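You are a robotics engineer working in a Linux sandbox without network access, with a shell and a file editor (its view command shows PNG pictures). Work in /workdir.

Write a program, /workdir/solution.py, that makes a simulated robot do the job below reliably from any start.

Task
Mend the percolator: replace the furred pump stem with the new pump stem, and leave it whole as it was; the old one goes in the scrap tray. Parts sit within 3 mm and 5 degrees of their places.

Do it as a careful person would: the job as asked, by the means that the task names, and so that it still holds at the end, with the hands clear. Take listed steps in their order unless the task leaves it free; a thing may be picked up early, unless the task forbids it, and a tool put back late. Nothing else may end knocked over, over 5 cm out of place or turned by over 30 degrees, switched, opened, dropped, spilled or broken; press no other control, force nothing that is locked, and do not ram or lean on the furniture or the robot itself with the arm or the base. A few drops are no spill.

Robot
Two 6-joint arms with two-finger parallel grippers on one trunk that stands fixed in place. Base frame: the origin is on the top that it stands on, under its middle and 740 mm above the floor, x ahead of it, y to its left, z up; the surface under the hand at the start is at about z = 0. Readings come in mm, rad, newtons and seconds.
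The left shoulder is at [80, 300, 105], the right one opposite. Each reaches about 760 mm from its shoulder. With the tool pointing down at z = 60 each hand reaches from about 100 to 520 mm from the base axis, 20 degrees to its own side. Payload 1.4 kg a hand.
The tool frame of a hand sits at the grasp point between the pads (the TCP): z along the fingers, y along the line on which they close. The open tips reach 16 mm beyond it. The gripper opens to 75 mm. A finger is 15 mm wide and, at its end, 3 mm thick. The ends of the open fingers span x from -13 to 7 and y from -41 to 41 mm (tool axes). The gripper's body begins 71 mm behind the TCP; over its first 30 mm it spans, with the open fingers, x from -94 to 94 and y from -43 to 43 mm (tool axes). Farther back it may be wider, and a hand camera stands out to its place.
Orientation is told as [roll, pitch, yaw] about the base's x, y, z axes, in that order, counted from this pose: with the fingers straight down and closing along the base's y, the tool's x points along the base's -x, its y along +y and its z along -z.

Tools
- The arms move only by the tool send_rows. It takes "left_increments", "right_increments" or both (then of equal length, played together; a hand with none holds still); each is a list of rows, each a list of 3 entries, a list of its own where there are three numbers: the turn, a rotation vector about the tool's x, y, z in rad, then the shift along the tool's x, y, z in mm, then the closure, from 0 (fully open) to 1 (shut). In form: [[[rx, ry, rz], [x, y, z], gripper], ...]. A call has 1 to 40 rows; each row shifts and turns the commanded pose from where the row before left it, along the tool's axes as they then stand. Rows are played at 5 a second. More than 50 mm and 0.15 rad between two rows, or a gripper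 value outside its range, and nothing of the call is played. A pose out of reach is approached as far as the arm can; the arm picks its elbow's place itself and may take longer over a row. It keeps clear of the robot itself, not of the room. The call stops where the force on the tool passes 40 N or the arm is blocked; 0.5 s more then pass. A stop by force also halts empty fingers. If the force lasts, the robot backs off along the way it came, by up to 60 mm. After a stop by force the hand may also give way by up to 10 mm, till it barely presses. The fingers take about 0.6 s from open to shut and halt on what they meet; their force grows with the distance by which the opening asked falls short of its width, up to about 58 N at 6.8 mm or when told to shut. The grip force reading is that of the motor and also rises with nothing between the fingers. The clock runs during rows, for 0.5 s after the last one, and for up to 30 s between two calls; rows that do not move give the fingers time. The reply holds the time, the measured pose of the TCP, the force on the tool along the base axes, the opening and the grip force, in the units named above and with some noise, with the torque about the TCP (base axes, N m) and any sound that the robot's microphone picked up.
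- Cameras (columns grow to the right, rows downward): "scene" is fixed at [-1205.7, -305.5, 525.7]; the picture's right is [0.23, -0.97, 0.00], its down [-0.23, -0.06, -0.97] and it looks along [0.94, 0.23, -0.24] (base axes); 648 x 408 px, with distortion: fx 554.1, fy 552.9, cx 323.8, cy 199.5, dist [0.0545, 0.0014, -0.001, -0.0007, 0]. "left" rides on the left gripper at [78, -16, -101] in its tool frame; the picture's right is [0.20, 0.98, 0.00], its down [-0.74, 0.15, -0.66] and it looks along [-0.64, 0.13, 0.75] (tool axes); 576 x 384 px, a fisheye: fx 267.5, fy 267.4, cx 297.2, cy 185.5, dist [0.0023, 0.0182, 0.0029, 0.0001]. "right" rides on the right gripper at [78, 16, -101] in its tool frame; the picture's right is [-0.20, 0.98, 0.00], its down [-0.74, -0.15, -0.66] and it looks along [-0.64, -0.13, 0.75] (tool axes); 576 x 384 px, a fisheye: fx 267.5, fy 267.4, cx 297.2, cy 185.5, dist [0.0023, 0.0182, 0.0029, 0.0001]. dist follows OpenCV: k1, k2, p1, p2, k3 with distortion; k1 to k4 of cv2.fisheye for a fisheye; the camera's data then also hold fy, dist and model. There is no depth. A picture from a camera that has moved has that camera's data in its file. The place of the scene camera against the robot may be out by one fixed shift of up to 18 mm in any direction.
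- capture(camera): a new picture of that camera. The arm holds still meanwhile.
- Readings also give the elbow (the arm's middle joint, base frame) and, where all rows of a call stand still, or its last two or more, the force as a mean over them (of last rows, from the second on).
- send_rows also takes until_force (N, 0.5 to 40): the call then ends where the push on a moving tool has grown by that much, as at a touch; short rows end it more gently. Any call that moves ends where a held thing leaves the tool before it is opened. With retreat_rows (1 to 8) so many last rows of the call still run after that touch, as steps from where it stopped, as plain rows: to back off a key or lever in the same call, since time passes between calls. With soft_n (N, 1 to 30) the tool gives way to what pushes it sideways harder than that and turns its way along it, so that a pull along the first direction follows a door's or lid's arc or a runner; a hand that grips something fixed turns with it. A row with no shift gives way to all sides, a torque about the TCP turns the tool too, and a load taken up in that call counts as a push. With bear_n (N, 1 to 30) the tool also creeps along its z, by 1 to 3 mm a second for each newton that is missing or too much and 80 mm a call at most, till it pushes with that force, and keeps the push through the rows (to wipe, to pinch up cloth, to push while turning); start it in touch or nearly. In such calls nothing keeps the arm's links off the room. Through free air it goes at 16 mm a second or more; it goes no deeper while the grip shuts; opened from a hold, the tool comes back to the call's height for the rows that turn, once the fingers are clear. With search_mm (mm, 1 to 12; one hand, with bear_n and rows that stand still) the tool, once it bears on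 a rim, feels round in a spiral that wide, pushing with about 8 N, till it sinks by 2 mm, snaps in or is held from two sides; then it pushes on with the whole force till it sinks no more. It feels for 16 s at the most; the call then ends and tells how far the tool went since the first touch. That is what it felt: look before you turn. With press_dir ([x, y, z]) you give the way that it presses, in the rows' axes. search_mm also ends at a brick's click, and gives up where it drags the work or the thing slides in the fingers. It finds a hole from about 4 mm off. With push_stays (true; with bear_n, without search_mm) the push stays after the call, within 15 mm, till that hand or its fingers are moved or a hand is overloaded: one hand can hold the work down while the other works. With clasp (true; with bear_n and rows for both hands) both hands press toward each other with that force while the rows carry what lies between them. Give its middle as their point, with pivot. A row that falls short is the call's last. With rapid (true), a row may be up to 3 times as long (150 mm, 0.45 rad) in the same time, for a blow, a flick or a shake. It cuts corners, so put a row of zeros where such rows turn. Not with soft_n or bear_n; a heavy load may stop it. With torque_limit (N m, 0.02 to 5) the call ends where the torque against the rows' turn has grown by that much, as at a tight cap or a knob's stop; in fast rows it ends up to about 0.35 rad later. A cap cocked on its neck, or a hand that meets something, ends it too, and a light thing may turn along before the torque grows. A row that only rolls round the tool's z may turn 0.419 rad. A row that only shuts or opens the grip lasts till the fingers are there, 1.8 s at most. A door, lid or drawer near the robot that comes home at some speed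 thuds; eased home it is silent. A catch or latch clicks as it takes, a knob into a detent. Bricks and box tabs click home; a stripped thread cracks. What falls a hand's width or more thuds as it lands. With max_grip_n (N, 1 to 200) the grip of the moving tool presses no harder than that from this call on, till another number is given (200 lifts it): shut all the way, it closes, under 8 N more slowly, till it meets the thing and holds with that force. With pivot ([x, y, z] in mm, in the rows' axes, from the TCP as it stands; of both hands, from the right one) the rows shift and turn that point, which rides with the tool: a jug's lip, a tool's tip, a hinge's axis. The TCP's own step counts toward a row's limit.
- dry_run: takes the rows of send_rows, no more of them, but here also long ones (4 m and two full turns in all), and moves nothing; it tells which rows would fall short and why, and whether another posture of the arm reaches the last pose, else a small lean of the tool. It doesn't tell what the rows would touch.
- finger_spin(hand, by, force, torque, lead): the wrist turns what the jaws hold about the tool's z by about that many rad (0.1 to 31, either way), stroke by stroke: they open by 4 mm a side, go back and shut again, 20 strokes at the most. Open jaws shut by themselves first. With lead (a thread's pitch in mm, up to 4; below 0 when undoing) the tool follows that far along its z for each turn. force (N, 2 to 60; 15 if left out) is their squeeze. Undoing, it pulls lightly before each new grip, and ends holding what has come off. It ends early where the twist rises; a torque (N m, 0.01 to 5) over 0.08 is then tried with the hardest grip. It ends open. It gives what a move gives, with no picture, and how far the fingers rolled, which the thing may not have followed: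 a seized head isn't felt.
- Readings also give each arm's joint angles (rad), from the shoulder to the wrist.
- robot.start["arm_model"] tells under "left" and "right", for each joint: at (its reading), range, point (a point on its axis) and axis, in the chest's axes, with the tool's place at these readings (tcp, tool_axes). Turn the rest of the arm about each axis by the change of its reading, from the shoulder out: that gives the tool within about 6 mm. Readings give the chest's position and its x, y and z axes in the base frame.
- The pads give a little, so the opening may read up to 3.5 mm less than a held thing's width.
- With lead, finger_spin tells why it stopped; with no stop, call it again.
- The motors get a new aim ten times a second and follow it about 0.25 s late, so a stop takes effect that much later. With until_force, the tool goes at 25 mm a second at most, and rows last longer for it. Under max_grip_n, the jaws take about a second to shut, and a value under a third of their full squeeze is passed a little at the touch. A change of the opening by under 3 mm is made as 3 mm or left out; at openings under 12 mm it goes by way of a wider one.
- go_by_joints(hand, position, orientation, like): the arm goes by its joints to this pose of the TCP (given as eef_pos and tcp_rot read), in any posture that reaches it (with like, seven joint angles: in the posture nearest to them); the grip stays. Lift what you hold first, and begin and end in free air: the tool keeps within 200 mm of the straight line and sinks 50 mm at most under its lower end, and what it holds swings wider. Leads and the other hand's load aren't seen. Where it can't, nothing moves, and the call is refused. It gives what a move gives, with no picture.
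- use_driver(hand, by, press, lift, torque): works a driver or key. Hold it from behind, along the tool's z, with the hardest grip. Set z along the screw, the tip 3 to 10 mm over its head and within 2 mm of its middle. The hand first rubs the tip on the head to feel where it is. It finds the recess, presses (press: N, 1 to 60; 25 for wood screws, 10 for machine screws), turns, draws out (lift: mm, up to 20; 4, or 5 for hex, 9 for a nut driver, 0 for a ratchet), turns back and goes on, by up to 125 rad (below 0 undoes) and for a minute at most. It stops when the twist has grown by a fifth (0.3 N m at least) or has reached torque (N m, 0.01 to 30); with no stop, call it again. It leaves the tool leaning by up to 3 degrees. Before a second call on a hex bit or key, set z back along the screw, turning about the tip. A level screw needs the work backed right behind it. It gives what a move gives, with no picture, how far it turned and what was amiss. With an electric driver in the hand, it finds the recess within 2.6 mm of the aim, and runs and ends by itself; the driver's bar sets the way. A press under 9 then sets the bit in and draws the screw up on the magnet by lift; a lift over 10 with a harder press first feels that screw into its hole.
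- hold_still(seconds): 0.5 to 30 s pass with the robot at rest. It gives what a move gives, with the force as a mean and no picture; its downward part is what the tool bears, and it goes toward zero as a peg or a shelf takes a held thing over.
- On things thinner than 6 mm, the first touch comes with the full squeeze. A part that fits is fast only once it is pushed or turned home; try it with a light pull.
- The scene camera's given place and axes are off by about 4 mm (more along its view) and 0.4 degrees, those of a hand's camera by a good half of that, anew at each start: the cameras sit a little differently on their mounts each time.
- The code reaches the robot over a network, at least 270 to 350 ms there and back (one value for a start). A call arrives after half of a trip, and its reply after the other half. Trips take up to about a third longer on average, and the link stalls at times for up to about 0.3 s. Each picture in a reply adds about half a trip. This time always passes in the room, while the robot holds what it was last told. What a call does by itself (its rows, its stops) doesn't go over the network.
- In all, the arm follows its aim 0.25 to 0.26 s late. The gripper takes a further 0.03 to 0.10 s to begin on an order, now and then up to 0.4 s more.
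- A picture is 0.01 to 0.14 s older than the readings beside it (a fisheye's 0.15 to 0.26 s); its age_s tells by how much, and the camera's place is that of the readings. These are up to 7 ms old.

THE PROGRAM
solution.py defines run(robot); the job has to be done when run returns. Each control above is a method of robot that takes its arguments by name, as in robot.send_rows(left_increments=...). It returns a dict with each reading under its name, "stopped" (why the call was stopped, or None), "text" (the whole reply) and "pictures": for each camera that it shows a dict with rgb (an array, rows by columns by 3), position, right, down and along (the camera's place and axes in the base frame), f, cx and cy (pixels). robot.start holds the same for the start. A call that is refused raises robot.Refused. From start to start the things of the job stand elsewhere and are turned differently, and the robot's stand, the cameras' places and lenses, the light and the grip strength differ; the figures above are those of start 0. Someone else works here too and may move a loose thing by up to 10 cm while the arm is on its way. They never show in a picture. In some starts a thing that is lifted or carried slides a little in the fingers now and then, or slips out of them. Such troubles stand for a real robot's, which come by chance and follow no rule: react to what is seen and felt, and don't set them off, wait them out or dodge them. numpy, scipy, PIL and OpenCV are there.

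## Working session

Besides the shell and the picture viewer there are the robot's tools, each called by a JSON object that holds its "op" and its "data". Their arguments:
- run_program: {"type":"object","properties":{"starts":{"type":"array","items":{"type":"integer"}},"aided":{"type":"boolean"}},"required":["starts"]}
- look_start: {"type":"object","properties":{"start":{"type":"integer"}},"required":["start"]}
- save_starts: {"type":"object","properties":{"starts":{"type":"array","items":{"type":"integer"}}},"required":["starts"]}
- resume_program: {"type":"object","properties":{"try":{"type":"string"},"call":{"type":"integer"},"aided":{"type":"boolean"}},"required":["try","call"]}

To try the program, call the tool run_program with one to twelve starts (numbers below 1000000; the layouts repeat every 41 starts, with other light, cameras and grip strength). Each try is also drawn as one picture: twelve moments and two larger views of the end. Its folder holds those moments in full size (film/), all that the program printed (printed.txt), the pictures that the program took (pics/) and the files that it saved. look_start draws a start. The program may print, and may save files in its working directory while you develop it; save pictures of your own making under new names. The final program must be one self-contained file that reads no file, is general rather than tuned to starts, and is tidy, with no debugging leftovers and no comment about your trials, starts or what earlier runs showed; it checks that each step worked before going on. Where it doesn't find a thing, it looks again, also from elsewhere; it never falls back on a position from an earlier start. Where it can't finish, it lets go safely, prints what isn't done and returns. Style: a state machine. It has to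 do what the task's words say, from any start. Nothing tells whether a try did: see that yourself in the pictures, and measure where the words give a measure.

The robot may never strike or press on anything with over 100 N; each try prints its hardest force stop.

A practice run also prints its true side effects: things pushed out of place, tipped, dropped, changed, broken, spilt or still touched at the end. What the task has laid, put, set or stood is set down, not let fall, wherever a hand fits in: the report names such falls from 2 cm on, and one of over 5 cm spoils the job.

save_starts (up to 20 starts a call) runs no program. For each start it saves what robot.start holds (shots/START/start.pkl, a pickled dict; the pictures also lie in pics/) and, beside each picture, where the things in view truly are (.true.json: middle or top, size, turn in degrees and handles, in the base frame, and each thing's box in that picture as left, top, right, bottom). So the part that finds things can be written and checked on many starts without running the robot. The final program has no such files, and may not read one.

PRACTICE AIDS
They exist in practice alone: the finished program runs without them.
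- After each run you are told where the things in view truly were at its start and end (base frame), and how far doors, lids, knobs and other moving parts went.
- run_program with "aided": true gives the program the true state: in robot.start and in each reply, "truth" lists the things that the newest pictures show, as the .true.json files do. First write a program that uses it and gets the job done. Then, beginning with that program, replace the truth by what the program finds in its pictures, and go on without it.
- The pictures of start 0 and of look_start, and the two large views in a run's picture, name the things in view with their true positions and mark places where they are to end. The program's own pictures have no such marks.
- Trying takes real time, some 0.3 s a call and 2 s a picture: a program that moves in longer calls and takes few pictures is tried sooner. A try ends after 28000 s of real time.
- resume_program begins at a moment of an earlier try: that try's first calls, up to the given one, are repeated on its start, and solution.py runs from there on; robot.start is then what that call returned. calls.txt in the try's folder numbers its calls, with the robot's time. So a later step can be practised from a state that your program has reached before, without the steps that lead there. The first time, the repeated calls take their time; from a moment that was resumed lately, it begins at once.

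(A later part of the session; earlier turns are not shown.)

```bash
cd /workdir && cat src/00_head.py src/10_geometry.py src/20_pictures.py
```

```text
"""Replaces the pump stem of a percolator."""

import itertools
from functools import cached_property

import cv2
import numpy as np
from scipy import ndimage
from scipy.sparse import coo_matrix
from scipy.sparse.csgraph import connected_components
from scipy.spatial import cKDTree
from scipy.spatial.transform import Rotation

# The gripper in the tool frame (mm); a finger's y counts from its pad.
FINGERTIP_CORNERS = np.array([[5.7, -39.5, 16.0], [5.7, 39.5, 16.0]])
FINGER_SOLIDS = [
    [(6, 0, 16), (6, 3, 16), (-4, 0, 16), (-4, 2, 16), (7, 0, 0), (7, 6, 0), (-13, 0, 0), (-13, 3, 0)],
    [(7, 0, 0), (7, 6, 0), (-13, 0, 0), (11, 0, -52), (11, 25, -52), (-62, 0, -58), (11, 25, -70), (11, 0, -70)],
]
PALM_SOLID = [(x, y, z) for x in (-45, 34) for y in (-46, 46) for z in (-71, -100)]
# Balls (x, y, z, radius) that cover a finger, and the rest of the hand.
FINGER_BALLS = np.array([(1, 2, 11, 5), (-3, 3, 0, 9), (-8, 5, -15, 13), (-2, 10, -33, 13), (-24, 6, -33, 13),
                         (-1, 12, -55, 15), (-28, 10, -55, 15), (-54, 6, -58, 15), (-80, 4, -67, 13)], float)
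HAND_BALLS = np.array([(x, y, -88, 22) for x in (-26, 16) for y in (-28, 28)]
                      + [(0, 0, z, 34) for z in (-118, -150, -186)] + [(55, 0, -120, 16), (86, 0, -110, 28)], float)
# The pole between the arms, as (radius, height) corners, and the plate under each arm.
POLE = [(50, 0), (50, 45), (38, 50), (38, 100), (22, 110), (22, 600)]
BASE_PLATE = (70.0, 200.0, 15.0)

UP = np.array([0.0, 0.0, 1.0])
FINGERS_DOWN = np.diag([-1.0, 1.0, -1.0])

SURVEY_VIEWS = [  # degrees inward, radius, height, pitch, swing, roll
    (0, 270, 230, 25, 0, 0), (-40, 220, 210, 15, 0, 0), (-10, 200, 205, 15, 0, -25), (20, 260, 260, 35, -25, 20),
    (30, 200, 205, 15, 0, 0), (45, 270, 235, 25, 25, -25), (55, 200, 280, 40, 0, 0), (60, 190, 205, 15, 0, 25),
    (85, 180, 205, 15, 0, 0), (35, 280, 225, 22, 0, 0)]
def unit(v):
    v = np.asarray(v, float)
    return v / np.maximum(np.linalg.norm(v, axis=-1, keepdims=True), 1e-12)


def length(v):
    return float(np.linalg.norm(v))


def at_height(point, z):
    return np.array([point[0], point[1], z], float)


def heading(angle):
    return np.array([np.cos(angle), np.sin(angle), 0.0])


def bearing(v):
    return float(np.arctan2(v[1], v[0]))


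def wrap(angle):
    return (angle + np.pi) % (2 * np.pi) - np.pi


def turn(rotvec):
    """Rotation matrices of rotation vectors."""
    rotvec = np.asarray(rotvec, float)
    return Rotation.from_rotvec(rotvec.reshape(-1, 3)).as_matrix().reshape(rotvec.shape + (3,))


def turn_of(matrix):
    return Rotation.from_matrix(matrix).as_rotvec()


def turn_between(a, b):
    """The least rotation that takes direction a to direction b."""
    axis = np.cross(a, b)
    return turn(unit(axis) * np.arctan2(length(axis), np.dot(a, b)))


def lean_of(axis):
    """Degrees between an axis and the vertical."""
    return float(np.degrees(np.arccos(np.clip(axis[2], -1, 1))))


def orthonormal(matrix):
    u, _, vt = np.linalg.svd(np.asarray(matrix, float))
    return u @ vt


def pointing(yaw, pitch, roll=0.0):
    """Tool axes with the fingers raised by pitch degrees from straight down towards yaw (rad)."""
    return (turn([0, 0, yaw]) @ turn([0, -np.radians(pitch), 0]) @ FINGERS_DOWN
            @ turn([0, 0, np.radians(roll)]))


class Pose:
    """A place p and axes R."""

    def __init__(self, p, R):
        self.p, self.R = np.array(p, float), np.array(R, float)

    def __mul__(self, other):
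        return Pose(self.p + self.R @ other.p, self.R @ other.R)

    def inverse(self):
        return Pose(-self.R.T @ self.p, self.R.T)

    def to_world(self, points):
        return np.asarray(points, float) @ self.R.T + self.p

    def to_local(self, points):
        return (np.asarray(points, float) - self.p) @ self.R

    def shifted(self, shift):
        return Pose(self.p + shift, self.R)

    def towards(self, other, share):
        return Pose(self.p + share * (other.p - self.p),
                    self.R @ turn(share * turn_of(self.R.T @ other.R)))

    def angle_to(self, other):
        return length(turn_of(self.R.T @ other.R))


class Chain:
    """Kinematics of one arm, and how its true joint angles differ from the motors' readings."""

    JOINTS = [0, 1, 3, 4, 5, 6]
    SAG = np.radians([0, 0.05, 0.09, 0.4, 0.65, 0])  # rad for each N m of the links' weight

    def __init__(self, model, chest):
        self.zero = np.array(model["at"])[self.JOINTS]
        self.limits = np.array(model["range"])[self.JOINTS]
        self.points = chest.to_world(np.array(model["point"])[self.JOINTS])
        self.axes = unit(np.array(model["axis"])[self.JOINTS]) @ chest.R.T
        self.tool = chest * Pose(model["tcp"], orthonormal(np.transpose(model["tool_axes"])))
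        self.base = at_height(self.points[0], 0)
        self.offsets, self.shift = np.zeros(6), np.zeros(3)

    def frames(self, q):
        """Tool place and axes, and the joints' points and axes, for each row of joint angles."""
        q = np.atleast_2d(q)
        turns = turn((q - self.zero)[:, :, None] * self.axes)
        R, shift = np.tile(np.eye(3), (len(q), 1, 1)), np.zeros((len(q), 3))
        points, axes = np.empty((2, len(q), 6, 3))
        for j in range(6):
            points[:, j], axes[:, j] = R @ self.points[j] + shift, R @ self.axes[j]
            R = R @ turns[:, j]
            shift = points[:, j] - R @ self.points[j]
        return R @ self.tool.p + shift, R @ self.tool.R, points, axes

    def pose(self, q):
        p, R, _, _ = self.frames(q)
        return Pose(p[0], R[0])

    def slack(self, q):
        """True less read joint angles."""
        tcp, _, points, axes = self.frames(q)
        weights = [(1, 1.2, (points[:, 1] + points[:, 2]) / 2), (2, 0.9, (points[:, 2] + points[:, 3]) / 2),
                   (3, 0.7, points[:, 3]), (5, 0.7, (points[:, 5] + tcp) / 2)]
        torque = np.zeros((len(tcp), 6))
        for last, mass, centre in weights:
            moments = np.cross(centre[:, None] - points, [0, 0, -0.0098 * mass])
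            torque[:, :last + 1] += np.sum(moments * axes, axis=2)[:, :last + 1]
        return self.offsets + self.SAG * torque

    def true_pose(self, read_pose, q):
        """Where the tool truly is at these readings."""
        return (read_pose * self.pose(q).inverse() * self.pose(q + self.slack(q)[0])).shifted(self.shift)

    def solve(self, poses):
        """Read joint angles that truly give these poses, and their least distance to a joint's end."""
        p, R = np.array([t.p for t in poses]) - self.shift, np.array([t.R for t in poses])
        q = np.tile([0, 0.4, 1.3, 1.0, 1.57, 0.0], (len(p), 1))
        q[:, 0] = self.zero[0] + self.axes[0, 2] * (
            np.arctan2(p[:, 1] - self.base[1], p[:, 0] - self.base[0]) - bearing(self.tool.p - self.base))
        for _ in range(30):
            tcp, axes_now, points, axes = self.frames(q)
            error = np.hstack([(p - tcp) / 200, turn_of(R @ axes_now.transpose(0, 2, 1))])
            if np.abs(error).max() < 1e-5:
                break
            jacobian = np.concatenate([np.cross(axes, tcp[:, None] - points) / 200, axes], axis=2)
            step = np.linalg.solve(jacobian @ jacobian.transpose(0, 2, 1) + 1e-3 * np.eye(6),
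                                   jacobian @ error[:, :, None])[:, :, 0]
            step /= np.maximum(1, np.abs(step).max(axis=1, keepdims=True) / 0.5)
            q = np.clip(q + step, self.limits[:, 0] - 0.2, self.limits[:, 1] + 0.2)
        read = q - self.slack(q - self.offsets)
        both = np.stack([q, read])
        room = np.minimum(both - self.limits[:, 0], self.limits[:, 1] - both).min(axis=(0, 2))
        room = np.minimum(room, (read[:, 2] - 0.45) / 2)
        return read, np.where(np.abs(error).max(axis=1) < 2e-3, room, -1.0)
class Picture:
    """A hand camera's picture with the camera's pose."""

    def __init__(self, data):
        self.rgb = np.asarray(data["rgb"], np.uint8)
        self.focus = np.array([data["f"], data["fy"]], float)
        self.centre = np.array([data["cx"], data["cy"]], float)
        self.dist = np.array(data["dist"], float)
        self.read_pose = Pose(data["position"], orthonormal(
            np.transpose([data["right"], data["down"], data["along"]])))
        self.camera = self.read_pose
        self.tool = None
        self.arm = None
        self.q = None
        self.usable = None

    def bend(self, angle):
        a2, k = angle * angle, self.dist
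        return 1 + a2 * (k[0] + a2 * (k[1] + a2 * (k[2] + a2 * k[3])))

    def project_local(self, points):
        across = np.hypot(points[..., 0], points[..., 1]) + 1e-9
        angle = np.minimum(np.arctan2(across, points[..., 2]), 1.6)
        return points[..., :2] * (angle * self.bend(angle) / across)[..., None] * self.focus + self.centre

    def project(self, points):
        return self.project_local(self.camera.to_local(points))

    def local_rays(self, pixels):
        flat = (np.asarray(pixels, float) - self.centre) / self.focus
        bent = np.linalg.norm(flat, axis=-1) + 1e-12
        angle = bent
        for _ in range(8):
            angle = bent / self.bend(angle)
        return np.concatenate([flat * (np.sin(angle) / bent)[..., None], np.cos(angle)[..., None]], axis=-1)

    def rays(self, pixels):
        return self.local_rays(pixels) @ self.camera.R.T

    def mask_own_hand(self, width):
        """Marks the pixels that show the room, not the fingers or the dark corners."""
        rows, cols = self.rgb.shape[:2]
        mask = np.zeros((rows, cols), np.uint8)
        cv2.circle(mask, tuple(int(c) for c in self.centre), int(1.1 * self.focus[0]), 1, -1)
        mask[:2], mask[-2:], mask[:, :2], mask[:, -2:] = 0, 0, 0, 0
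        hand = np.zeros_like(mask)
        solids = [np.array(solid, float) * [1, side, 1] + [0, side * width / 2, 0]
                  for solid in FINGER_SOLIDS for side in (-1, 1)] + [np.array(PALM_SOLID, float)]
        for solid in solids:
            between = (solid[:, None] + solid[None]).reshape(-1, 3) / 2
            outline = cv2.convexHull(np.round(self.project(self.tool.to_world(between))).astype(np.int32))
            cv2.fillConvexPoly(hand, outline, 1)
        self.usable = (mask & (1 - cv2.dilate(hand, np.ones((5, 5), np.uint8)))).astype(np.float32)

    @cached_property
    def tones(self):
        """Smoothed colours on a scale that doesn't depend on the exposure."""
        rgb = self.rgb.astype(np.float32) + 4
        level = np.percentile(rgb[self.usable > 0].mean(axis=1), 50)
        return cv2.GaussianBlur(100 * np.sqrt(rgb / level), (0, 0), 0.7).astype(np.float32)

    @cached_property
    def slopes(self):
        """Products of the colour gradients (xx, xy, yy) and the mask."""
        gx = cv2.Sobel(self.tones, cv2.CV_32F, 1, 0, scale=1 / 8)
        gy = cv2.Sobel(self.tones, cv2.CV_32F, 0, 1, scale=1 / 8)
        return np.dstack([(gx * gx).sum(2), (gx * gy).sum(2), (gy * gy).sum(2), self.usable])

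    @cached_property
    def hues(self):
        """Logarithms of red and of blue over green."""
        logs = np.log(cv2.GaussianBlur(self.rgb.astype(np.float32) + 6, (0, 0), 1.0))
        return np.dstack([logs[..., 0] - logs[..., 1], logs[..., 2] - logs[..., 1]])


def sample(image, pixels):
    """Bilinear values of an image at pixels; zero outside it."""
    flat = pixels.reshape(-1, 2)
    grid = np.zeros((-(-len(flat) // 1024) * 1024, 2), np.float32)
    grid[:len(flat)] = flat
    values = cv2.remap(image, grid.reshape(-1, 1024, 2), None, cv2.INTER_LINEAR)
    return values.reshape(len(grid), -1)[:len(flat)].reshape(pixels.shape[:-1] + image.shape[2:])


def robust_fit(residuals, x, prior, spread, scale, rounds):
    """Gauss-Newton with Cauchy weights on the rows of residuals(x) and a normal prior on x."""
    x, spread = np.array(x, float), np.asarray(spread, float)
    for _ in range(rounds):
        now = residuals(x)
        weights = 1 / np.sqrt(1 + np.sum(now * now, axis=1, keepdims=True) / scale ** 2) / scale
        steps = np.diag(np.minimum(spread, 1.0) * 1e-3)
        jacobian = np.stack([((residuals(x + step) - now) * weights).ravel() * s / step.sum()
                             for step, s in zip(steps, spread)], axis=1)
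        normal = jacobian.T @ jacobian + np.eye(len(x))
        x -= spread * np.linalg.solve(normal, jacobian.T @ (now * weights).ravel() + (x - prior) / spread)
    return x


def find_fingertips(pictures):
    """Pixels of the two open fingertips, from pictures that differ in all but the hand."""
    first = pictures[0]
    light = np.percentile([p.rgb.max(axis=2) / np.median(p.rgb.max(axis=2)) for p in pictures], 60, axis=0)
    tips = []
    for corner in FINGERTIP_CORNERS:
        left, top = np.round(first.project(first.tool.to_world(corner))).astype(int) - 20
        patch = cv2.resize(light[top:top + 45, left:left + 41], None, fx=6, fy=6, interpolation=cv2.INTER_CUBIC)
        dark = patch < (np.percentile(patch, 4) + np.percentile(patch, 60)) / 2
        _, labels, stats, _ = cv2.connectedComponentsWithStats(dark.astype(np.uint8))
        rows, cols = np.nonzero(labels == 1 + np.argmax(stats[1:, cv2.CC_STAT_AREA]))
        tip = np.array([cols[rows < rows.min() + 9].mean(), rows.min()])
        tips.append((tip + 0.5) / 6 - 0.5 + [left, top])
    return np.array(tips)


def track_features(pictures):
    """Picture numbers, track numbers and camera rays of features that several pictures share."""
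    sift, matcher = cv2.SIFT_create(1500, contrastThreshold=0.02, enable_precise_upscale=True), cv2.BFMatcher()
    rays, marks = [], []
    for picture in pictures:
        grey = cv2.normalize(cv2.cvtColor(picture.rgb, cv2.COLOR_RGB2GRAY), None, 0, 255, cv2.NORM_MINMAX)
        points, described = sift.detectAndCompute(
            grey, cv2.erode(picture.usable.astype(np.uint8), np.ones((13, 13), np.uint8)))
        rays.append(picture.local_rays(np.array([k.pt for k in points]).reshape(-1, 2)))
        marks.append(described)
    first = np.cumsum([0] + [len(r) for r in rays])
    links = [np.zeros((0, 2), int)]
    for i, j in itertools.combinations(range(len(pictures)), 2):
        if min(len(rays[i]), len(rays[j])) < 20 or pictures[i].camera.R[:, 2] @ pictures[j].camera.R[:, 2] < 0.6:
            continue
        pairs = np.array([(a.queryIdx, a.trainIdx) for a, b in matcher.knnMatch(marks[i], marks[j], k=2)
                          if a.distance < 0.72 * b.distance], int).reshape(-1, 2)
        a, b = rays[i][pairs[:, 0]], rays[j][pairs[:, 1]]
        if len(pairs) < 15:
            continue
        _, good = cv2.findEssentialMat(a[:, :2] / a[:, 2:], b[:, :2] / b[:, 2:], np.eye(3), cv2.RANSAC, 0.999, 0.003)
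        if good is not None and good.sum() >= 12:
            links.append(pairs[good.ravel() > 0] + [first[i], first[j]])
    links = np.concatenate(links)
    _, track = connected_components(coo_matrix((np.ones(len(links)), links.T), shape=(first[-1],) * 2), directed=False)
    view = np.repeat(np.arange(len(pictures)), np.diff(first))
    seen = np.zeros((track.max() + 1, len(pictures)), int)
    np.add.at(seen, (track, view), 1)
    keep = ((seen.sum(axis=1) >= 2) & (seen.max(axis=1) == 1))[track]
    return view[keep], np.unique(track[keep], return_inverse=True)[1], np.concatenate(rays)[keep]


def triangulate(origins, rays, track):
    across = np.eye(3) - rays[:, :, None] * rays[:, None]
    member = coo_matrix((np.ones(len(track)), (track, np.arange(len(track))))).tocsr()
    matrices = (member @ across.reshape(-1, 9)).reshape(-1, 3, 3) + 1e-9 * np.eye(3)
    return np.linalg.solve(matrices, (member @ (across @ origins[:, :, None])[:, :, 0])[:, :, None])[:, :, 0]


def calibrate(chain, read_mount, pictures, features):
    """Sets the chain's joint offsets from the pictures' features.

    Returns the camera's true mount and the features' median error in pixels.
    """
    view, track, rays = features
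    if len(view) < 100:
        return read_mount, np.inf
    tips = find_fingertips(pictures)
    q = np.array([p.q for p in pictures])
    chain.offsets = np.zeros(6)
    sagged = q + chain.slack(q)
    residue = [p.read_pose * read_mount.inverse() * chain.pose(p.q).inverse() for p in pictures]
    residue_p, residue_R = np.array([r.p for r in residue]), np.array([r.R for r in residue])

    def mount_of(x):
        return Pose(read_mount.p + x[9:12], turn(x[6:9]) @ read_mount.R)

    def residuals(x):
        mount = mount_of(x)
        p, R, _, _ = chain.frames(sagged + x[:6])
        places = (residue_R @ (p + R @ mount.p)[:, :, None])[:, :, 0] + residue_p
        world_rays = ((residue_R @ R @ mount.R)[view] @ rays[:, :, None])[:, :, 0]
        sight = unit(triangulate(places[view], world_rays, track)[track] - places[view])
        return np.cross(sight, world_rays) * pictures[0].focus[0]

    def tip_residuals(m):
        return pictures[0].project_local(mount_of(np.r_[np.zeros(6), m]).to_local(FINGERTIP_CORNERS)) - tips

    mount_error = robust_fit(tip_residuals, np.zeros(6), 0, [0.004] * 3 + [2.0] * 3, 4.0, 3)
    mount_error = robust_fit(tip_residuals, mount_error, 0, [0.004] * 3 + [2.0] * 3, 0.7, 4)
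    offsets = np.zeros(6)
    spread = np.radians([0.3, 0.5, 0.5, 3, 3, 3]) * np.sqrt(200 / len(view))
    for scale in (6.0, 2.0, 0.8):
        offsets = robust_fit(lambda o: residuals(np.r_[o, mount_error]), offsets, 0, spread, scale, 5)
    x = np.r_[offsets, mount_error]
    chain.offsets = x[:6]
    chain.shift = chain.tool.p - chain.pose(chain.zero + chain.offsets).p
    return mount_of(x), float(np.median(np.linalg.norm(residuals(x), axis=1)))
```

```bash
cd /workdir && cat src/25_shapes.py src/26_parts.py
```

```text
class Shape:
    """A turned part: its outline of (radius, height) corners, and which of its edges show in pictures."""

    def __init__(self, outline, rings, sides=()):
        self.outline = np.array(outline, float)
        self.rings, self.sides = np.array(rings, float), np.array(sides, float).reshape(-1, 4)
        self.radius, self.height = self.outline.max(axis=0)

    def edges(self, eye):
        """Points and directions of the edges, as seen from eye (all in the part's frame)."""
        points, directions = [], []
        for r, z in self.rings:
            angles = np.linspace(0, 2 * np.pi, int(14 + 1.3 * r), endpoint=False) + bearing(eye)
            points.append(np.stack([r * np.cos(angles), r * np.sin(angles), np.full(len(angles), z)], axis=1))
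            directions.append(np.stack([-np.sin(angles), np.cos(angles), 0 * angles], axis=1))
        for r0, z0, r1, z1 in self.sides:
            r, z = np.linspace((r0, z0), (r1, z1), int(min(z1 - z0, 70) / 3) + 2).T
            slope = (r1 - r0) / (z1 - z0)
            cosine = (r0 + slope * (eye[2] - z0)) / max(np.hypot(eye[0], eye[1]), 1e-6)
            for side in (-1, 1) if abs(cosine) < 1 else ():
                out = heading(bearing(eye) + side * np.arccos(cosine))
                points.append(r[:, None] * out + z[:, None] * UP)
                directions.append(np.tile(unit(slope * out + UP), (len(r), 1)))
        return np.concatenate(points), np.concatenate(directions)

    def hides(self, points, eye):
        """Which of the points this shape hides from the eye (all in the part's frame)."""
        way = unit(eye[:2] - points[:, :2])
        hidden = np.abs(way[:, 0] * eye[1] - way[:, 1] * eye[0]) < self.radius
        points = points[hidden]
        sight = eye - points
        (r0, z0), (r1, z1) = self.outline[:-1].T, self.outline[1:].T
        r0, r1, z1 = r0 - 0.15, r1 - 0.15, np.where(np.abs(z1 - z0) < 0.01, z0 - 0.01, z1)
        slope = (r1 - r0) / (z1 - z0)
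        r, rise = r0 + slope * (points[:, 2:] - z0), slope * sight[:, 2:]
        a = np.sum(sight[:, :2] ** 2, axis=1, keepdims=True) - rise ** 2
        b = np.sum(sight[:, :2] * points[:, :2], axis=1, keepdims=True) - rise * r
        c = np.sum(points[:, :2] ** 2, axis=1, keepdims=True) - r ** 2
        square = b * b - a * c
        share = (np.array([-1, 1])[:, None, None] * np.sqrt(np.abs(square)) - b) / a
        along = (points[:, 2:] + share * sight[:, 2:] - z0) / (z1 - z0)
        hit = (square > 0) & (along >= 0) & (along <= 1) & (share < 1)
        hidden[hidden] = np.any(hit & (share * np.linalg.norm(sight, axis=1, keepdims=True) > 1.5), axis=(0, 2))
        return hidden


def upright(place):
    return Pose(place, np.eye(3))


def in_view(points, picture, screens):
    """Which of the points lie in the picture, hidden neither by the hand nor by a (shape, pose) of screens."""
    shown = sample(picture.usable, picture.project(points)) > 0.99
    for screen, place in screens:
        shown[shown] = ~screen.hides(place.to_local(points[shown]), place.to_local(picture.camera.p))
    return shown


def visible_edges(shape, pose, picture, screens):
    """Points and directions, in the part's frame, of the edges in view."""
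    points, directions = shape.edges(pose.to_local(picture.camera.p))
    shown = in_view(pose.to_world(points), picture, [(shape, pose), *screens])
    return points[shown], directions[shown]


def in_picture(picture, points, directions):
    """Pixels of edge points, and the unit normals of the edges there."""
    pixels = picture.project(points)
    along = unit(picture.project(points + 0.5 * directions) - pixels)
    return pixels, along[..., ::-1] * [-1, 1]


def edge_strength(picture, pixels, normals):
    """How much more the colour changes across these edges than along them, and whether they are in view."""
    xx, xy, yy, usable = np.moveaxis(sample(picture.slopes, pixels), -1, 0)
    nx, ny = normals[..., 0], normals[..., 1]
    across = np.maximum(nx * nx * xx + 2 * nx * ny * xy + ny * ny * yy, 0)
    return np.maximum(np.sqrt(across) - np.sqrt(np.maximum(xx + yy - across, 0)), 0), usable > 0.99


def likeness(shape, poses, pictures, screens=(), thin=1):
    """How well the pictures show the shape at each of these poses, which lie close together."""
    places, axes = np.array([t.p for t in poses]), np.array([t.R for t in poses])
    total, count = np.zeros((2, len(poses)))
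    for picture in pictures:
        points, directions = visible_edges(shape, poses[len(poses) // 2], picture, screens)
        if len(points):
            strength, usable = edge_strength(picture, *in_picture(
                picture, places[:, None] + points[::thin] @ axes.transpose(0, 2, 1),
                directions[::thin] @ axes.transpose(0, 2, 1)))
            total += np.sum(usable * strength / (strength + 4), axis=1)
            count += usable.sum(axis=1)
    return total / (count + 10)


def match_edges(shape, pose, picture, screens, reach):
    """Edge points in the part's frame, with the pixels and normals of the picture's edges nearest to them."""
    points, directions = visible_edges(shape, pose, picture, screens)
    pixels, normals = in_picture(picture, pose.to_world(points), directions @ pose.R.T)
    offsets = np.arange(-reach - 0.5, reach + 0.6, 0.5)
    if not len(points):
        return points, pixels, normals, np.zeros(0)
    strength, usable = edge_strength(picture, pixels[:, None] + offsets[:, None] * normals[:, None], normals[:, None])
    inner = strength[:, 1:-1]
    peaks = (inner >= strength[:, :-2]) & (inner > strength[:, 2:]) & usable[:, :-2] & usable[:, 2:]
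    worth = peaks * inner / (inner + 4) * np.exp(-0.5 * (offsets[1:-1] / reach) ** 2)
    rows, best = np.arange(len(points)), worth.argmax(axis=1)
    before, peak, after = (strength[rows, best + i] for i in range(3))
    offset = offsets[best + 1] + 0.25 * (after - before) / np.maximum(2 * peak - before - after, 1e-6)
    weight = np.where(worth[rows, best] > 0, peak / (peak + 4), 0) * (peak > 1.2)
    return points, pixels + np.where(weight > 0, offset, 0)[:, None] * normals, normals, weight


def fit_shape(shape, guess, pictures, screens=(), spread=(5, 5, 3, 0.002, 0.002), reaches=(3, 2, 1.5, 1.5), prior=None):
    """The pose near guess at which the shape's edges fit the pictures, and the share of them that do.

    spread tells how far the place (mm) and the lean (rad) may well be from prior, or else from guess.
    """
    prior = prior or guess

    def pose_of(x):
        return Pose(prior.p + x[:3], turn([x[3], x[4], 0]) @ prior.R)

    def residuals(x):
        pose = pose_of(x)
        return np.concatenate([np.sum((picture.project(pose.to_world(points)) - pixels) * normals, axis=1) * weight
                               for picture, (points, pixels, normals, weight) in zip(pictures, matches)])[:, None]

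    x = np.concatenate([guess.p - prior.p, np.cross(prior.R[:, 2], guess.R[:, 2])[:2]])
    for reach in reaches:
        matches = [match_edges(shape, pose_of(x), picture, screens, reach) for picture in pictures]
        x = robust_fit(residuals, x, 0, spread, 0.25 * reach, 3)
    weights = np.concatenate([match[3] for match in matches])
    fitting = (weights > 0) & (np.abs(residuals(x)[:, 0]) < weights)
    return pose_of(x), float(fitting.sum() / (len(weights) + 5))


def span(reach, step):
    """Values from -reach to reach, with 0 in the middle."""
    count = int(round(reach / step))
    return step * np.arange(-count, count + 1)


def best_fit(shape, poses, pictures, screens, spread, prior, tries=4):
    """Fits the shape from the likeliest few of these poses; returns the best pose and its share of fitting edges."""
    scores = likeness(shape, poses, pictures, screens, thin=2)
    marks = np.array([np.concatenate([pose.p, 40 * pose.R[:, 2]]) for pose in poses])
    fits = []
    for _ in range(tries):
        best = int(np.argmax(scores))
        fits.append(fit_shape(shape, poses[best], pictures, screens, spread, prior=prior))
        scores[np.linalg.norm(marks - marks[best], axis=1) < 2.0] = -1
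    return max(fits, key=lambda fit: likeness(shape, [fit[0]], pictures, screens)[0])


def fit_standing(shape, guess, pictures, screens=(), across=6.0, height=4.0, lean=0.003):
    """Fits a shape that stands within so many mm of guess."""
    poses = [guess.shifted([x, y, z]) for x in span(across, 1.0) for y in span(across, 1.0) for z in span(height, 1.3)]
    return best_fit(shape, poses, pictures, screens, (across, across, max(height / 2, 0.05), lean, lean), guess)


def fit_held(shape, guess, picture, pivot):
    """Fits a shape that may have slid between the fingers and turned about the point pivot."""
    x_axis, y_axis, z_axis = picture.tool.R.T
    turned = [Pose(pivot, turn(y_axis * angle)) * guess.shifted(-pivot) for angle in span(0.21, 0.03)]
    poses = [pose.shifted(x * x_axis + z * z_axis) for pose in turned for x in span(4, 1.0) for z in span(6, 1.0)]
    return best_fit(shape, poses, [picture], (), (4, 4, 4, 0.05, 0.05), guess, tries=6)
POT = Shape(outline=[(0, 0), (58, 0), (53.4, 125), (50.3, 125), (54, 4), (0, 4)],
            rings=[(53.4, 124.3), (50.4, 125)])
LID = Shape(outline=[(0, 0), (49, 0), (49, 6), (54, 6), (54, 7), (35, 15), (14, 20), (14.5, 40), (11, 46), (0, 47)],
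            rings=[(54, 7), (11.1, 45.3)], sides=[(14.4, 22, 14.6, 38)])
SPREADER = Shape(outline=[(0, 0), (44, 0), (44, 2), (10.4, 6), (10.4, 15), (0, 15)],
                 rings=[(44, 2), (10.25, 14.75), (3.9, 14.7)], sides=[(10.25, 8, 10.25, 14)])
BASKET = Shape(outline=[(0, 0), (43.5, 0), (43.5, 39), (42.5, 40), (40.7, 40), (40.7, 2.7), (6.8, 2.7), (6.8, 39.5), (0, 39.8)],
               rings=[(43.5, 39.2), (40.45, 39.8), (6.9, 39.5), (3.8, 39.8), (43.5, 1), (40.5, 2.7)],
               sides=[(6.8, 8, 6.8, 38), (43.5, 4, 43.5, 37)])
STEM = Shape(outline=[(0, 0), (30, 0), (30, 2.5), (18, 9), (3.3, 13), (3.3, 53), (8, 53), (8, 55), (3.3, 55),
                      (3.3, 137), (0, 137)],
             rings=[(30.1, 2.5), (8, 53.7), (3.2, 137)], sides=[(3.3, 15, 3.3, 50), (3.3, 73, 3.3, 135)])
SPRING = Shape(outline=[(0, 0), (6.8, 0), (6.8, 16), (0, 16)], rings=[(6.5, 15.5)], sides=[(7, 1, 7, 15)])

# Middle lines of the pot's handle and spout (mm from its axis towards the handle, height).
HANDLE = np.array([(66, 112), (76, 112), (87, 112), (94, 107), (98, 101), (98, 90), (97, 80), (96, 70), (96, 59),
                   (95, 48), (91, 42), (85, 37), (76, 35), (67, 34)], float)
SPOUT = np.linspace((-58, 65), (-87, 118), 8)
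TRAY_SIZE = (200.0, 110.0, 28.0)
TRAY_FLOOR = 4.0
HANDLE_OPENING = 44.0
```

```bash
cd /workdir && cat src/30_arm.py src/40_room.py src/45_search.py
```

```text
class Trouble(Exception):
    """A step didn't come off."""


class Slipped(Trouble):
    """The held part is gone."""


class Arm:
    """One arm with its camera. Poses are true ones, save those named read."""

    def __init__(self, robot, side):
        self.robot, self.side = robot, side
        start = robot.start
        chest = Pose(start["chest position"], orthonormal(np.transpose(start["chest axes"])))
        self.chain = Chain(start["arm_model"][side], chest)
        self.base = self.chain.base
        self.inward = -np.sign(self.base[1])
        self.take_readings(start)
        self.read_mount = self.read_pose.inverse() * Picture(start["pictures"][side]).read_pose
        self.mount = self.read_mount
        self.command = self.read_pose
        self.lag = np.zeros(3)
        self.aim = self.pose
        self.closure = 0.0
        self.heard = ""
        self.rest = self.posed(-60, 220, 220, 22)

    def take_readings(self, reply):
        def reading(name):
            return np.array(reply[f"{self.side}_{name}"], float)
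        self.read_pose = Pose(reading("eef_pos"),
                              Rotation.from_euler("xyz", reading("tcp_rot")).as_matrix() @ FINGERS_DOWN)
        self.q = reading("joint angles")[Chain.JOINTS]
        self.force = reading("contact_force")
        self.width, self.squeeze = float(reading("width")), float(reading("grip_force"))

    @property
    def pose(self):
        return self.chain.true_pose(self.read_pose, self.q)

    def spot(self, angle, radius, z):
        """A point so many degrees inward from straight ahead of the arm's base."""
        return at_height(self.base + radius * heading(self.inward * np.radians(angle)), z)

    def posed(self, angle, radius, z, pitch, swing=0, roll=0):
        """The pose at that spot; swing and roll are degrees inward."""
        point = self.spot(angle, radius, z)
        return Pose(point, pointing(self.outward(point) + self.inward * np.radians(swing), pitch, self.inward * roll))

    def outward(self, point):
        return bearing(point - self.base)

    def look(self):
        picture = Picture(self.robot.capture(camera=self.side)["pictures"][self.side])
        picture.q, picture.arm = self.q, self
        self.locate(picture)
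        picture.mask_own_hand(self.width)
        return picture

    def locate(self, picture):
        picture.tool = self.chain.true_pose(picture.read_pose * self.read_mount.inverse(), picture.q)
        picture.camera = picture.tool * self.mount

    def commands_for(self, poses):
        p, R, _, _ = self.chain.frames(self.chain.solve(poses)[0])
        return [Pose(place + self.lag, axes) for place, axes in zip(p, R)]

    def rows_for(self, commands):
        steps = [a.inverse() * b for a, b in zip([self.command] + commands, commands)]
        return [[turn_of(step.R).tolist(), step.p.tolist(), self.closure] for step in steps]

    def play(self, commands, **options):
        """Sends one call of rows and keeps track of the commanded pose."""
        reply = self.robot.send_rows(**{f"{self.side}_increments": self.rows_for(commands)}, **options)
        self.take_readings(reply)
        first, last = self.command, commands[-1]
        if "on the row's line" in reply["text"]:
            way = unit(last.p - first.p)
            self.command = Pose(first.p + way * np.dot(self.read_pose.p - first.p, way), last.R)
        elif reply["stopped"] or "out of reach" in reply["text"] or "now the measured" in reply["text"]:
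            self.command, self.lag = self.read_pose, np.zeros(3)
        else:
            self.command = last
        self.heard += "".join(line for line in reply["text"].splitlines() if line.startswith("heard"))
        if "left the tool" in reply["text"]:
            self.aim = self.pose
            raise Slipped(f"something slipped from the {self.side} hand")
        return reply

    def move(self, *goals, step=25.0, **options):
        """Goes through the goals on straight lines. Returns the last reply."""
        commands = [self.command]
        for command in self.commands_for(in_steps([self.aim, *goals], step)):
            commands += in_steps([commands[-1], command], 45.0, 0.14)
        for i in range(1, len(commands), 40):
            reply = self.play(commands[i:i + 40], **options)
            if reply["stopped"]:
                break
        self.aim = goals[-1] if self.command is commands[-1] else self.pose
        return reply

    def settle(self, tolerance=0.6):
        """Takes out what the soft joints leave of the way to the aim; for use in free air."""
        for share in (0.9, 0.6, 0.6, 0.6):
            miss = self.aim.p - self.pose.p
            if not tolerance < length(miss) < 12:
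                break
            self.lag = self.lag + share * miss
            self.move(self.aim)

    def feel(self, goal, force, step, slack=0.0):
        """Goes to the goal until something bears against the hand. Returns how far it stays from there.

        The joints' friction can feel like a touch, so a stop farther off than slack has to come twice.
        """
        short = np.inf
        while self.move(goal, step=step, until_force=force)["stopped"]:
            before, short = short, length(goal.p - self.pose.p)
            if short < slack or before - short < 1.5:
                return short
        return 0.0

    def grip(self, opening, force=None):
        """Opens to so many mm, or with 0 shuts with that force."""
        self.closure = 1 - opening / 75
        options = {} if force is None else {"max_grip_n": force}
        return self.play([self.command] * (2 if force is None else 4), **options)


def in_steps(poses, step, angle=0.1):
    """The poses after the first, with more between them where they lie far apart."""
    result = []
    for a, b in zip(poses, poses[1:]):
        count = int(max(1, np.ceil(length(b.p - a.p) / step), np.ceil(a.angle_to(b) / angle)))
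        result += [a.towards(b, i / count) for i in range(1, count)] + [b]
    return result
def surface_points(profile, spacing=6.0):
    """Points on the surface that a line of (radius, height) corners sweeps round the z axis."""
    points = []
    for a, b in zip(profile, profile[1:]):
        for r, z in np.linspace(a, b, int(np.hypot(b[0] - a[0], b[1] - a[1]) / spacing) + 2):
            angles = np.linspace(0, 2 * np.pi, int(2 * np.pi * r / spacing) + 1, endpoint=False)
            points.append(np.stack([r * np.cos(angles), r * np.sin(angles), np.full(len(angles), z)], axis=1))
    return np.concatenate(points)


def arm_balls(arm, q, width):
    """Middles (for each row of joint angles) and radii of balls that cover an arm, the fingers first."""
    p, R, joints, _ = arm.chain.frames(q)
    fingers = [FINGER_BALLS * [1, side, 1, 1] + [0, side * width / 2, 0, 0] for side in (-1, 1)]
    hand = np.concatenate(fingers + [HAND_BALLS])
    shares = np.linspace(0, 1, 7)[:, None]
    links = [joints[:, j, None] + shares * (joints[:, j + 1] - joints[:, j])[:, None] for j in (1, 2)]
    middles = np.concatenate([p[:, None] + hand[:, :3] @ R.transpose(0, 2, 1), joints[:, 4:5], *links], axis=1)
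    return middles + arm.chain.shift, np.concatenate([hand[:, 3], np.full(15, 38.0)])


class Space:
    """Tells how freely an arm, and what it holds, passes between the things round it."""

    WIDE = 25.0  # mm of clearance that need no bettering

    def __init__(self, arm, width, other, other_pose, points, near=(), held=None):
        """points are obstacles; near are those that the fingers and the held thing may touch."""
        self.arm, self.width, self.held = arm, width, held
        self.far_tree = cKDTree(points)
        self.near_tree = cKDTree(near) if len(near) else None
        q = other.chain.solve([other_pose])[0]
        middles, self.other_radii = arm_balls(other, q + other.chain.slack(q), other.width)
        self.other_middles = middles[0]

    def margins(self, poses):
        """The clearance in mm and the room of the joints in rad at each pose."""
        chain = self.arm.chain
        q, room = chain.solve(poses)
        middles, radii = arm_balls(self.arm, q + chain.slack(q), self.width)
        body = np.arange(len(radii)) >= 2 * len(FINGER_BALLS)
        clear = self.gaps(self.far_tree, middles, radii)
        clear = np.minimum(clear, (middles[:, body, 2] - radii[body]).min(axis=1))
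        if self.near_tree is not None:
            clear = np.minimum(clear, self.gaps(self.near_tree, middles[:, body], radii[body]))
        camera = 2 * len(FINGER_BALLS) + len(HAND_BALLS) - 1
        own = np.linalg.norm(middles[:, camera, None] - middles[:, -14:], axis=2).min(axis=1) - radii[camera] - 38
        clear = np.minimum(clear, own + 6)
        if self.held is not None:
            points = np.array([pose.to_world(self.held) for pose in poses])
            clear = np.minimum(clear, self.gaps(self.far_tree, points, np.zeros(len(self.held))))
            middles = np.concatenate([middles, points[:, ::4]], axis=1)
            radii = np.concatenate([radii, np.full(len(self.held[::4]), 5.0)])
        apart = np.linalg.norm(middles[:, :, None] - self.other_middles, axis=3) - radii[:, None] - self.other_radii
        return np.minimum(clear, apart.min(axis=(1, 2)) - 8), room

    @staticmethod
    def gaps(tree, middles, radii):
        return (np.minimum(tree.query(middles, distance_upper_bound=80)[0], 80) - radii).min(axis=1)

    def ease(self, choices):
        """For each list of poses, the least clearance, lessened where a joint is near its end."""
        clear, room = self.margins([pose for poses in choices for pose in poses])
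        ease = np.minimum(np.minimum(clear, self.WIDE), np.where(room > 0.03, room * 150, -50))
        return np.array([part.min() for part in np.split(ease, np.cumsum([len(c) for c in choices])[:-1])])

    def arc(self, a, b):
        """Poses from a to b, swinging round the arm's base."""
        base = self.arm.base
        angles = [self.arm.outward(a.p), self.arm.outward(b.p)]
        ends = [Pose(turn([0, 0, -angle]) @ (end.p - base), turn([0, 0, -angle]) @ end.R)
                for angle, end in zip(angles, (a, b))]
        way = length(ends[1].p - ends[0].p) + abs(angles[1] - angles[0]) * max(ends[0].p[0], ends[1].p[0])
        count = int(max(1, np.ceil(way / 22), np.ceil(a.angle_to(b) / 0.1)))
        return [Pose(base, turn([0, 0, angles[0] + share * (angles[1] - angles[0])])) * ends[0].towards(ends[1], share)
                for share in np.arange(1, count) / count] + [b]

    def detours(self, start, goal):
        """Corners of ways from start to goal."""
        yield [goal]
        lowest = max(start.p[2], goal.p[2])
        for z in [lowest] + [z for z in range(80, 380, 30) if z > lowest + 10]:
            tops = [Pose(at_height(end.p, z), end.R) for end in (start, goal)]
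            yield [*tops, goal]
            yield [Pose(at_height(start.p, z), goal.R if self.held is None else start.R), goal]
            for radius in (190, 250, 320, 400):
                moved = []
                for top in tops:
                    angle = self.arm.outward(top.p)
                    swing = bearing(-top.R[:, 0] * [1, 1, 0] + top.R[:, 2] * [1, 1, 0])
                    axes = pointing(angle, max(20, z / 8)) if self.held is None else turn([0, 0, angle - swing]) @ top.R
                    moved.append(Pose(at_height(self.arm.base + radius * heading(angle), z), axes))
                yield [*moved, goal]
                yield [tops[0], *moved, tops[1], goal]
                yield [tops[0].towards(start, 0.6), *moved, tops[1].towards(goal, 0.6), goal]

    def route(self, start, goal):
        """Poses along the shortest way that is clear, or else along the clearest."""
        def way_length(corners):
            return sum(length(b.p - a.p) + 40 * a.angle_to(b) for a, b in zip([start] + corners, corners))

        at_ends = np.minimum(self.margins([start, goal])[0], self.WIDE) - 2
        best, best_lack = None, np.inf
        for corners in sorted(self.detours(start, goal), key=way_length):
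            poses = [pose for a, b in zip([start] + corners, corners) for pose in self.arc(a, b)]
            clear, room = self.margins(poses)
            places = np.array([pose.p for pose in poses])
            from_ends = np.linalg.norm(places[:, None] - [start.p, goal.p], axis=2)
            wanted = np.minimum((at_ends + 0.15 * from_ends).min(axis=1), self.WIDE - 3)
            lack = np.max(wanted - clear)
            if room.min() > 0.02 and np.all(clear > np.minimum(wanted, 6)) and lack < best_lack:
                best, best_lack = poses, lack
                if lack <= 0:
                    break
        if best is None:
            raise Trouble(f"the {self.arm.side} arm has no clear way")
        return best


def box_points(pose, size, spacing=10.0):
    """Points on the top of a box that stands at pose."""
    x, y = np.meshgrid(span(size[0] / 2, spacing), span(size[1] / 2, spacing))
    return pose.to_world(np.stack([x.ravel(), y.ravel(), np.full(x.size, size[2])], axis=1))
class Chart:
    """A square grid on the table."""

    def __init__(self, centre, reach, cell):
        self.cell = cell
        x, y = np.meshgrid(centre[0] + span(reach, cell), centre[1] + span(reach, cell), indexing="ij")
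        self.points = np.stack([x, y, 0 * x], axis=-1)

    def stencil(self, reach):
        """Offsets of the cells round a cell."""
        return np.meshgrid(span(reach, self.cell), span(reach, self.cell), indexing="ij")

    def peaks(self, score, count, apart):
        """The places with the highest scores, at least so many mm apart."""
        score, places = score.copy(), []
        for _ in range(count):
            places.append(self.points[np.unravel_index(np.argmax(score), score.shape)])
            score[np.linalg.norm(self.points - places[-1], axis=-1) < apart] = -np.inf
        return places


def spread_over(values, stencil):
    """For each cell, the sum of the values round it, weighted by the stencil."""
    return cv2.filter2D(values.astype(np.float32), -1, stencil.astype(np.float32), borderType=cv2.BORDER_CONSTANT)


def ring_evidence(chart, picture, screens, radius, z):
    """For each cell, how much of a level ring round it shows as an edge, and how much is in view."""
    pixels = picture.project(chart.points + z * UP)
    xx, xy, yy, _ = np.moveaxis(sample(picture.slopes, pixels), -1, 0)
    u, v = np.gradient(pixels, axis=(0, 1))

    def product(a, b):
        return (a[..., 0] * b[..., 0] * xx + a[..., 1] * b[..., 1] * yy
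                + (a[..., 0] * b[..., 1] + a[..., 1] * b[..., 0]) * xy)

    uu, uv, vv = product(u, u), product(u, v), product(v, v)
    sharpness = np.abs(u[..., 0] * v[..., 1] - u[..., 1] * v[..., 0]) / chart.cell ** 2
    usable = in_view(chart.points + z * UP, picture, screens) * np.minimum(sharpness / 0.25, 1)
    strength = np.sqrt(xx + yy)
    weight = usable * strength / (strength + 4) / (uu + vv + 1e-6)
    x, y = chart.stencil(radius + 5)
    ring = np.exp(-0.5 * ((np.hypot(x, y) - radius) / 1.5) ** 2)
    ring, angle = ring / ring.sum(), 2 * np.arctan2(y, x)
    edge = spread_over(weight * (uu - vv), ring * np.cos(angle)) + spread_over(weight * 2 * uv, ring * np.sin(angle))
    return cv2.dilate(edge, np.ones((3, 3), np.uint8)), spread_over(usable, ring)


def best_views(shape, pose, pictures, screens, count):
    """The pictures that show most of a shape's edges, and from nearest."""
    worth = np.array([len(visible_edges(shape, pose, picture, screens)[0]) ** 2 / length(picture.camera.p - pose.p)
                      for picture in pictures])
    return [pictures[i] for i in np.argsort(-worth)[:count] if worth[i] > 0.4 * worth.max()]


def search_standing(shape, z, centre, reach, pictures, screens=(), taken=()):
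    """Seeks a shape that stands at height z within reach of centre and not at the places taken.

    Returns its pose and the share of its edges that the pictures show.
    """
    chart = Chart(centre, reach, 2.0)
    radius, height = shape.rings[0]
    edge, seen = np.sum([ring_evidence(chart, picture, screens, radius, z + height) for picture in pictures], axis=0)
    score = edge / (seen + 0.5)
    for place in taken:
        score[np.linalg.norm(chart.points - at_height(place, 0), axis=-1) < 20] = -1
    found = [(upright(at_height(centre, z)), 0.0, 0.0)]
    for place in chart.peaks(score, 6, 12):
        guess = upright(at_height(place, z))
        views = best_views(shape, guess, pictures, screens, 3)
        fits = [fit_standing(shape, guess, [picture], screens, height=2.6) for picture in views]
        if fits:
            worth = [likeness(shape, [pose], [picture], screens)[0] for (pose, _), picture in zip(fits, views)]
            found.append((upright(np.median([pose.p for pose, _ in fits], axis=0)),
                          np.mean([share for _, share in fits]), np.mean(worth)))
    return max(found, key=lambda fit: fit[1] * fit[2])[:2]


def find_handle(pot_pose, pictures, angles):
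    """The one of these bearings at which the pot's dark handle stands out, and how dark it is there."""
    directions = np.array([heading(angle) for angle in angles])
    points = pot_pose.p + HANDLE[:, :1] * directions[:, None] + HANDLE[:, 1:] * UP
    total, count = np.zeros((2, len(angles)))
    for picture in pictures:
        shown = in_view(points, picture, [(POT, pot_pose)])
        dark = np.clip((90 - sample(picture.tones, picture.project(points)).max(axis=-1)) / 25, 0, 1)
        total, count = total + np.sum(dark * shown, axis=1), count + shown.sum(axis=1)
    score = total / (count + len(HANDLE) / 2)
    top = score > 0.8 * score.max() - 1e-9
    best = angles[np.argmax(score)]
    off = wrap(angles - best)
    top &= np.abs(off) < 0.25
    return best + np.average(off[top], weights=score[top] + 1e-9), score.max()


def find_tray(centre, reach, pictures, screens):
    """The pose of the red tray, and the share of it that looks red."""
    chart = Chart(centre, reach + TRAY_SIZE[0] / 2, 4.0)
    red, seen = np.zeros((2,) + chart.points.shape[:2])
    for picture in pictures:
        points = chart.points + TRAY_SIZE[2] / 2 * UP
        weight = in_view(points, picture, screens) * (400 / np.linalg.norm(points - picture.camera.p, axis=-1)) ** 3
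        red, seen = red + weight * (sample(picture.hues, picture.project(points))[..., 0] > 0.55), seen + weight
    votes = (2 * red - seen) / (seen + 0.02)
    x, y = chart.stencil(0.7 * TRAY_SIZE[0])
    found = []
    for angle in np.radians(np.arange(0, 180, 4)):
        along, across = x * np.cos(angle) + y * np.sin(angle), y * np.cos(angle) - x * np.sin(angle)
        outside = np.maximum(np.abs(along) - TRAY_SIZE[0] / 2, np.abs(across) - TRAY_SIZE[1] / 2)
        inside = outside < 0
        score = spread_over(votes, (inside - 1.0 * (outside < 25) * ~inside) / inside.sum())
        best = np.unravel_index(np.argmax(score), score.shape)
        found.append((score[best], Pose(chart.points[best], turn([0, 0, angle])), inside / inside.sum(), best))
    _, pose, inside, best = max(found, key=lambda fit: fit[0])
    return pose, float(spread_over(votes > 0, inside)[best])


def bare_table(chart, pictures, screens):
    """Which cells show the bare table, or lie under one of the screens."""
    points = chart.points.reshape(-1, 3)
    hues, weights = [], []
    for picture in pictures:
        hues.append(sample(picture.hues, picture.project(points)))
        weights.append(in_view(points, picture, screens) * (400 / np.linalg.norm(points - picture.camera.p, axis=1)) ** 2)
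    hues, weights = np.array(hues), np.array(weights)
    like_table = np.zeros(weights.shape, bool)
    for arm in {picture.arm for picture in pictures}:
        own = np.array([picture.arm is arm for picture in pictures])
        table_hue = np.median(hues[own][weights[own] > 1], axis=0)
        like_table[own] = np.linalg.norm(hues[own] - table_hue, axis=-1) < max(0.1, 0.55 * length(table_hue))
    bare = np.sum(like_table * weights, axis=0) > 0.35 * weights.sum(axis=0) + 0.02
    for shape, pose in screens:
        bare |= np.linalg.norm(points - at_height(pose.p, 0), axis=1) < shape.radius + 12
    return bare.reshape(chart.points.shape[:2])


def feature_cloud(pictures, features):
    """Places of the features that are seen from well apart and lie in clusters."""
    view, track, rays = features
    origins = np.array([picture.camera.p for picture in pictures])[view]
    rays = (np.array([picture.camera.R for picture in pictures])[view] @ rays[:, :, None])[:, :, 0]
    points = triangulate(origins, rays, track)
    views = np.bincount(track)
    error = np.bincount(track, np.linalg.norm(unit(points[track] - origins) - rays, axis=1)) / views
    mean_ray = np.stack([np.bincount(track, rays[:, i]) / views for i in range(3)], axis=1)
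    points = points[(error < 0.005) & (np.linalg.norm(mean_ray, axis=1) < np.cos(0.06))]
    return points[cKDTree(points).query_ball_point(points, 45, return_length=True) >= 3]
```

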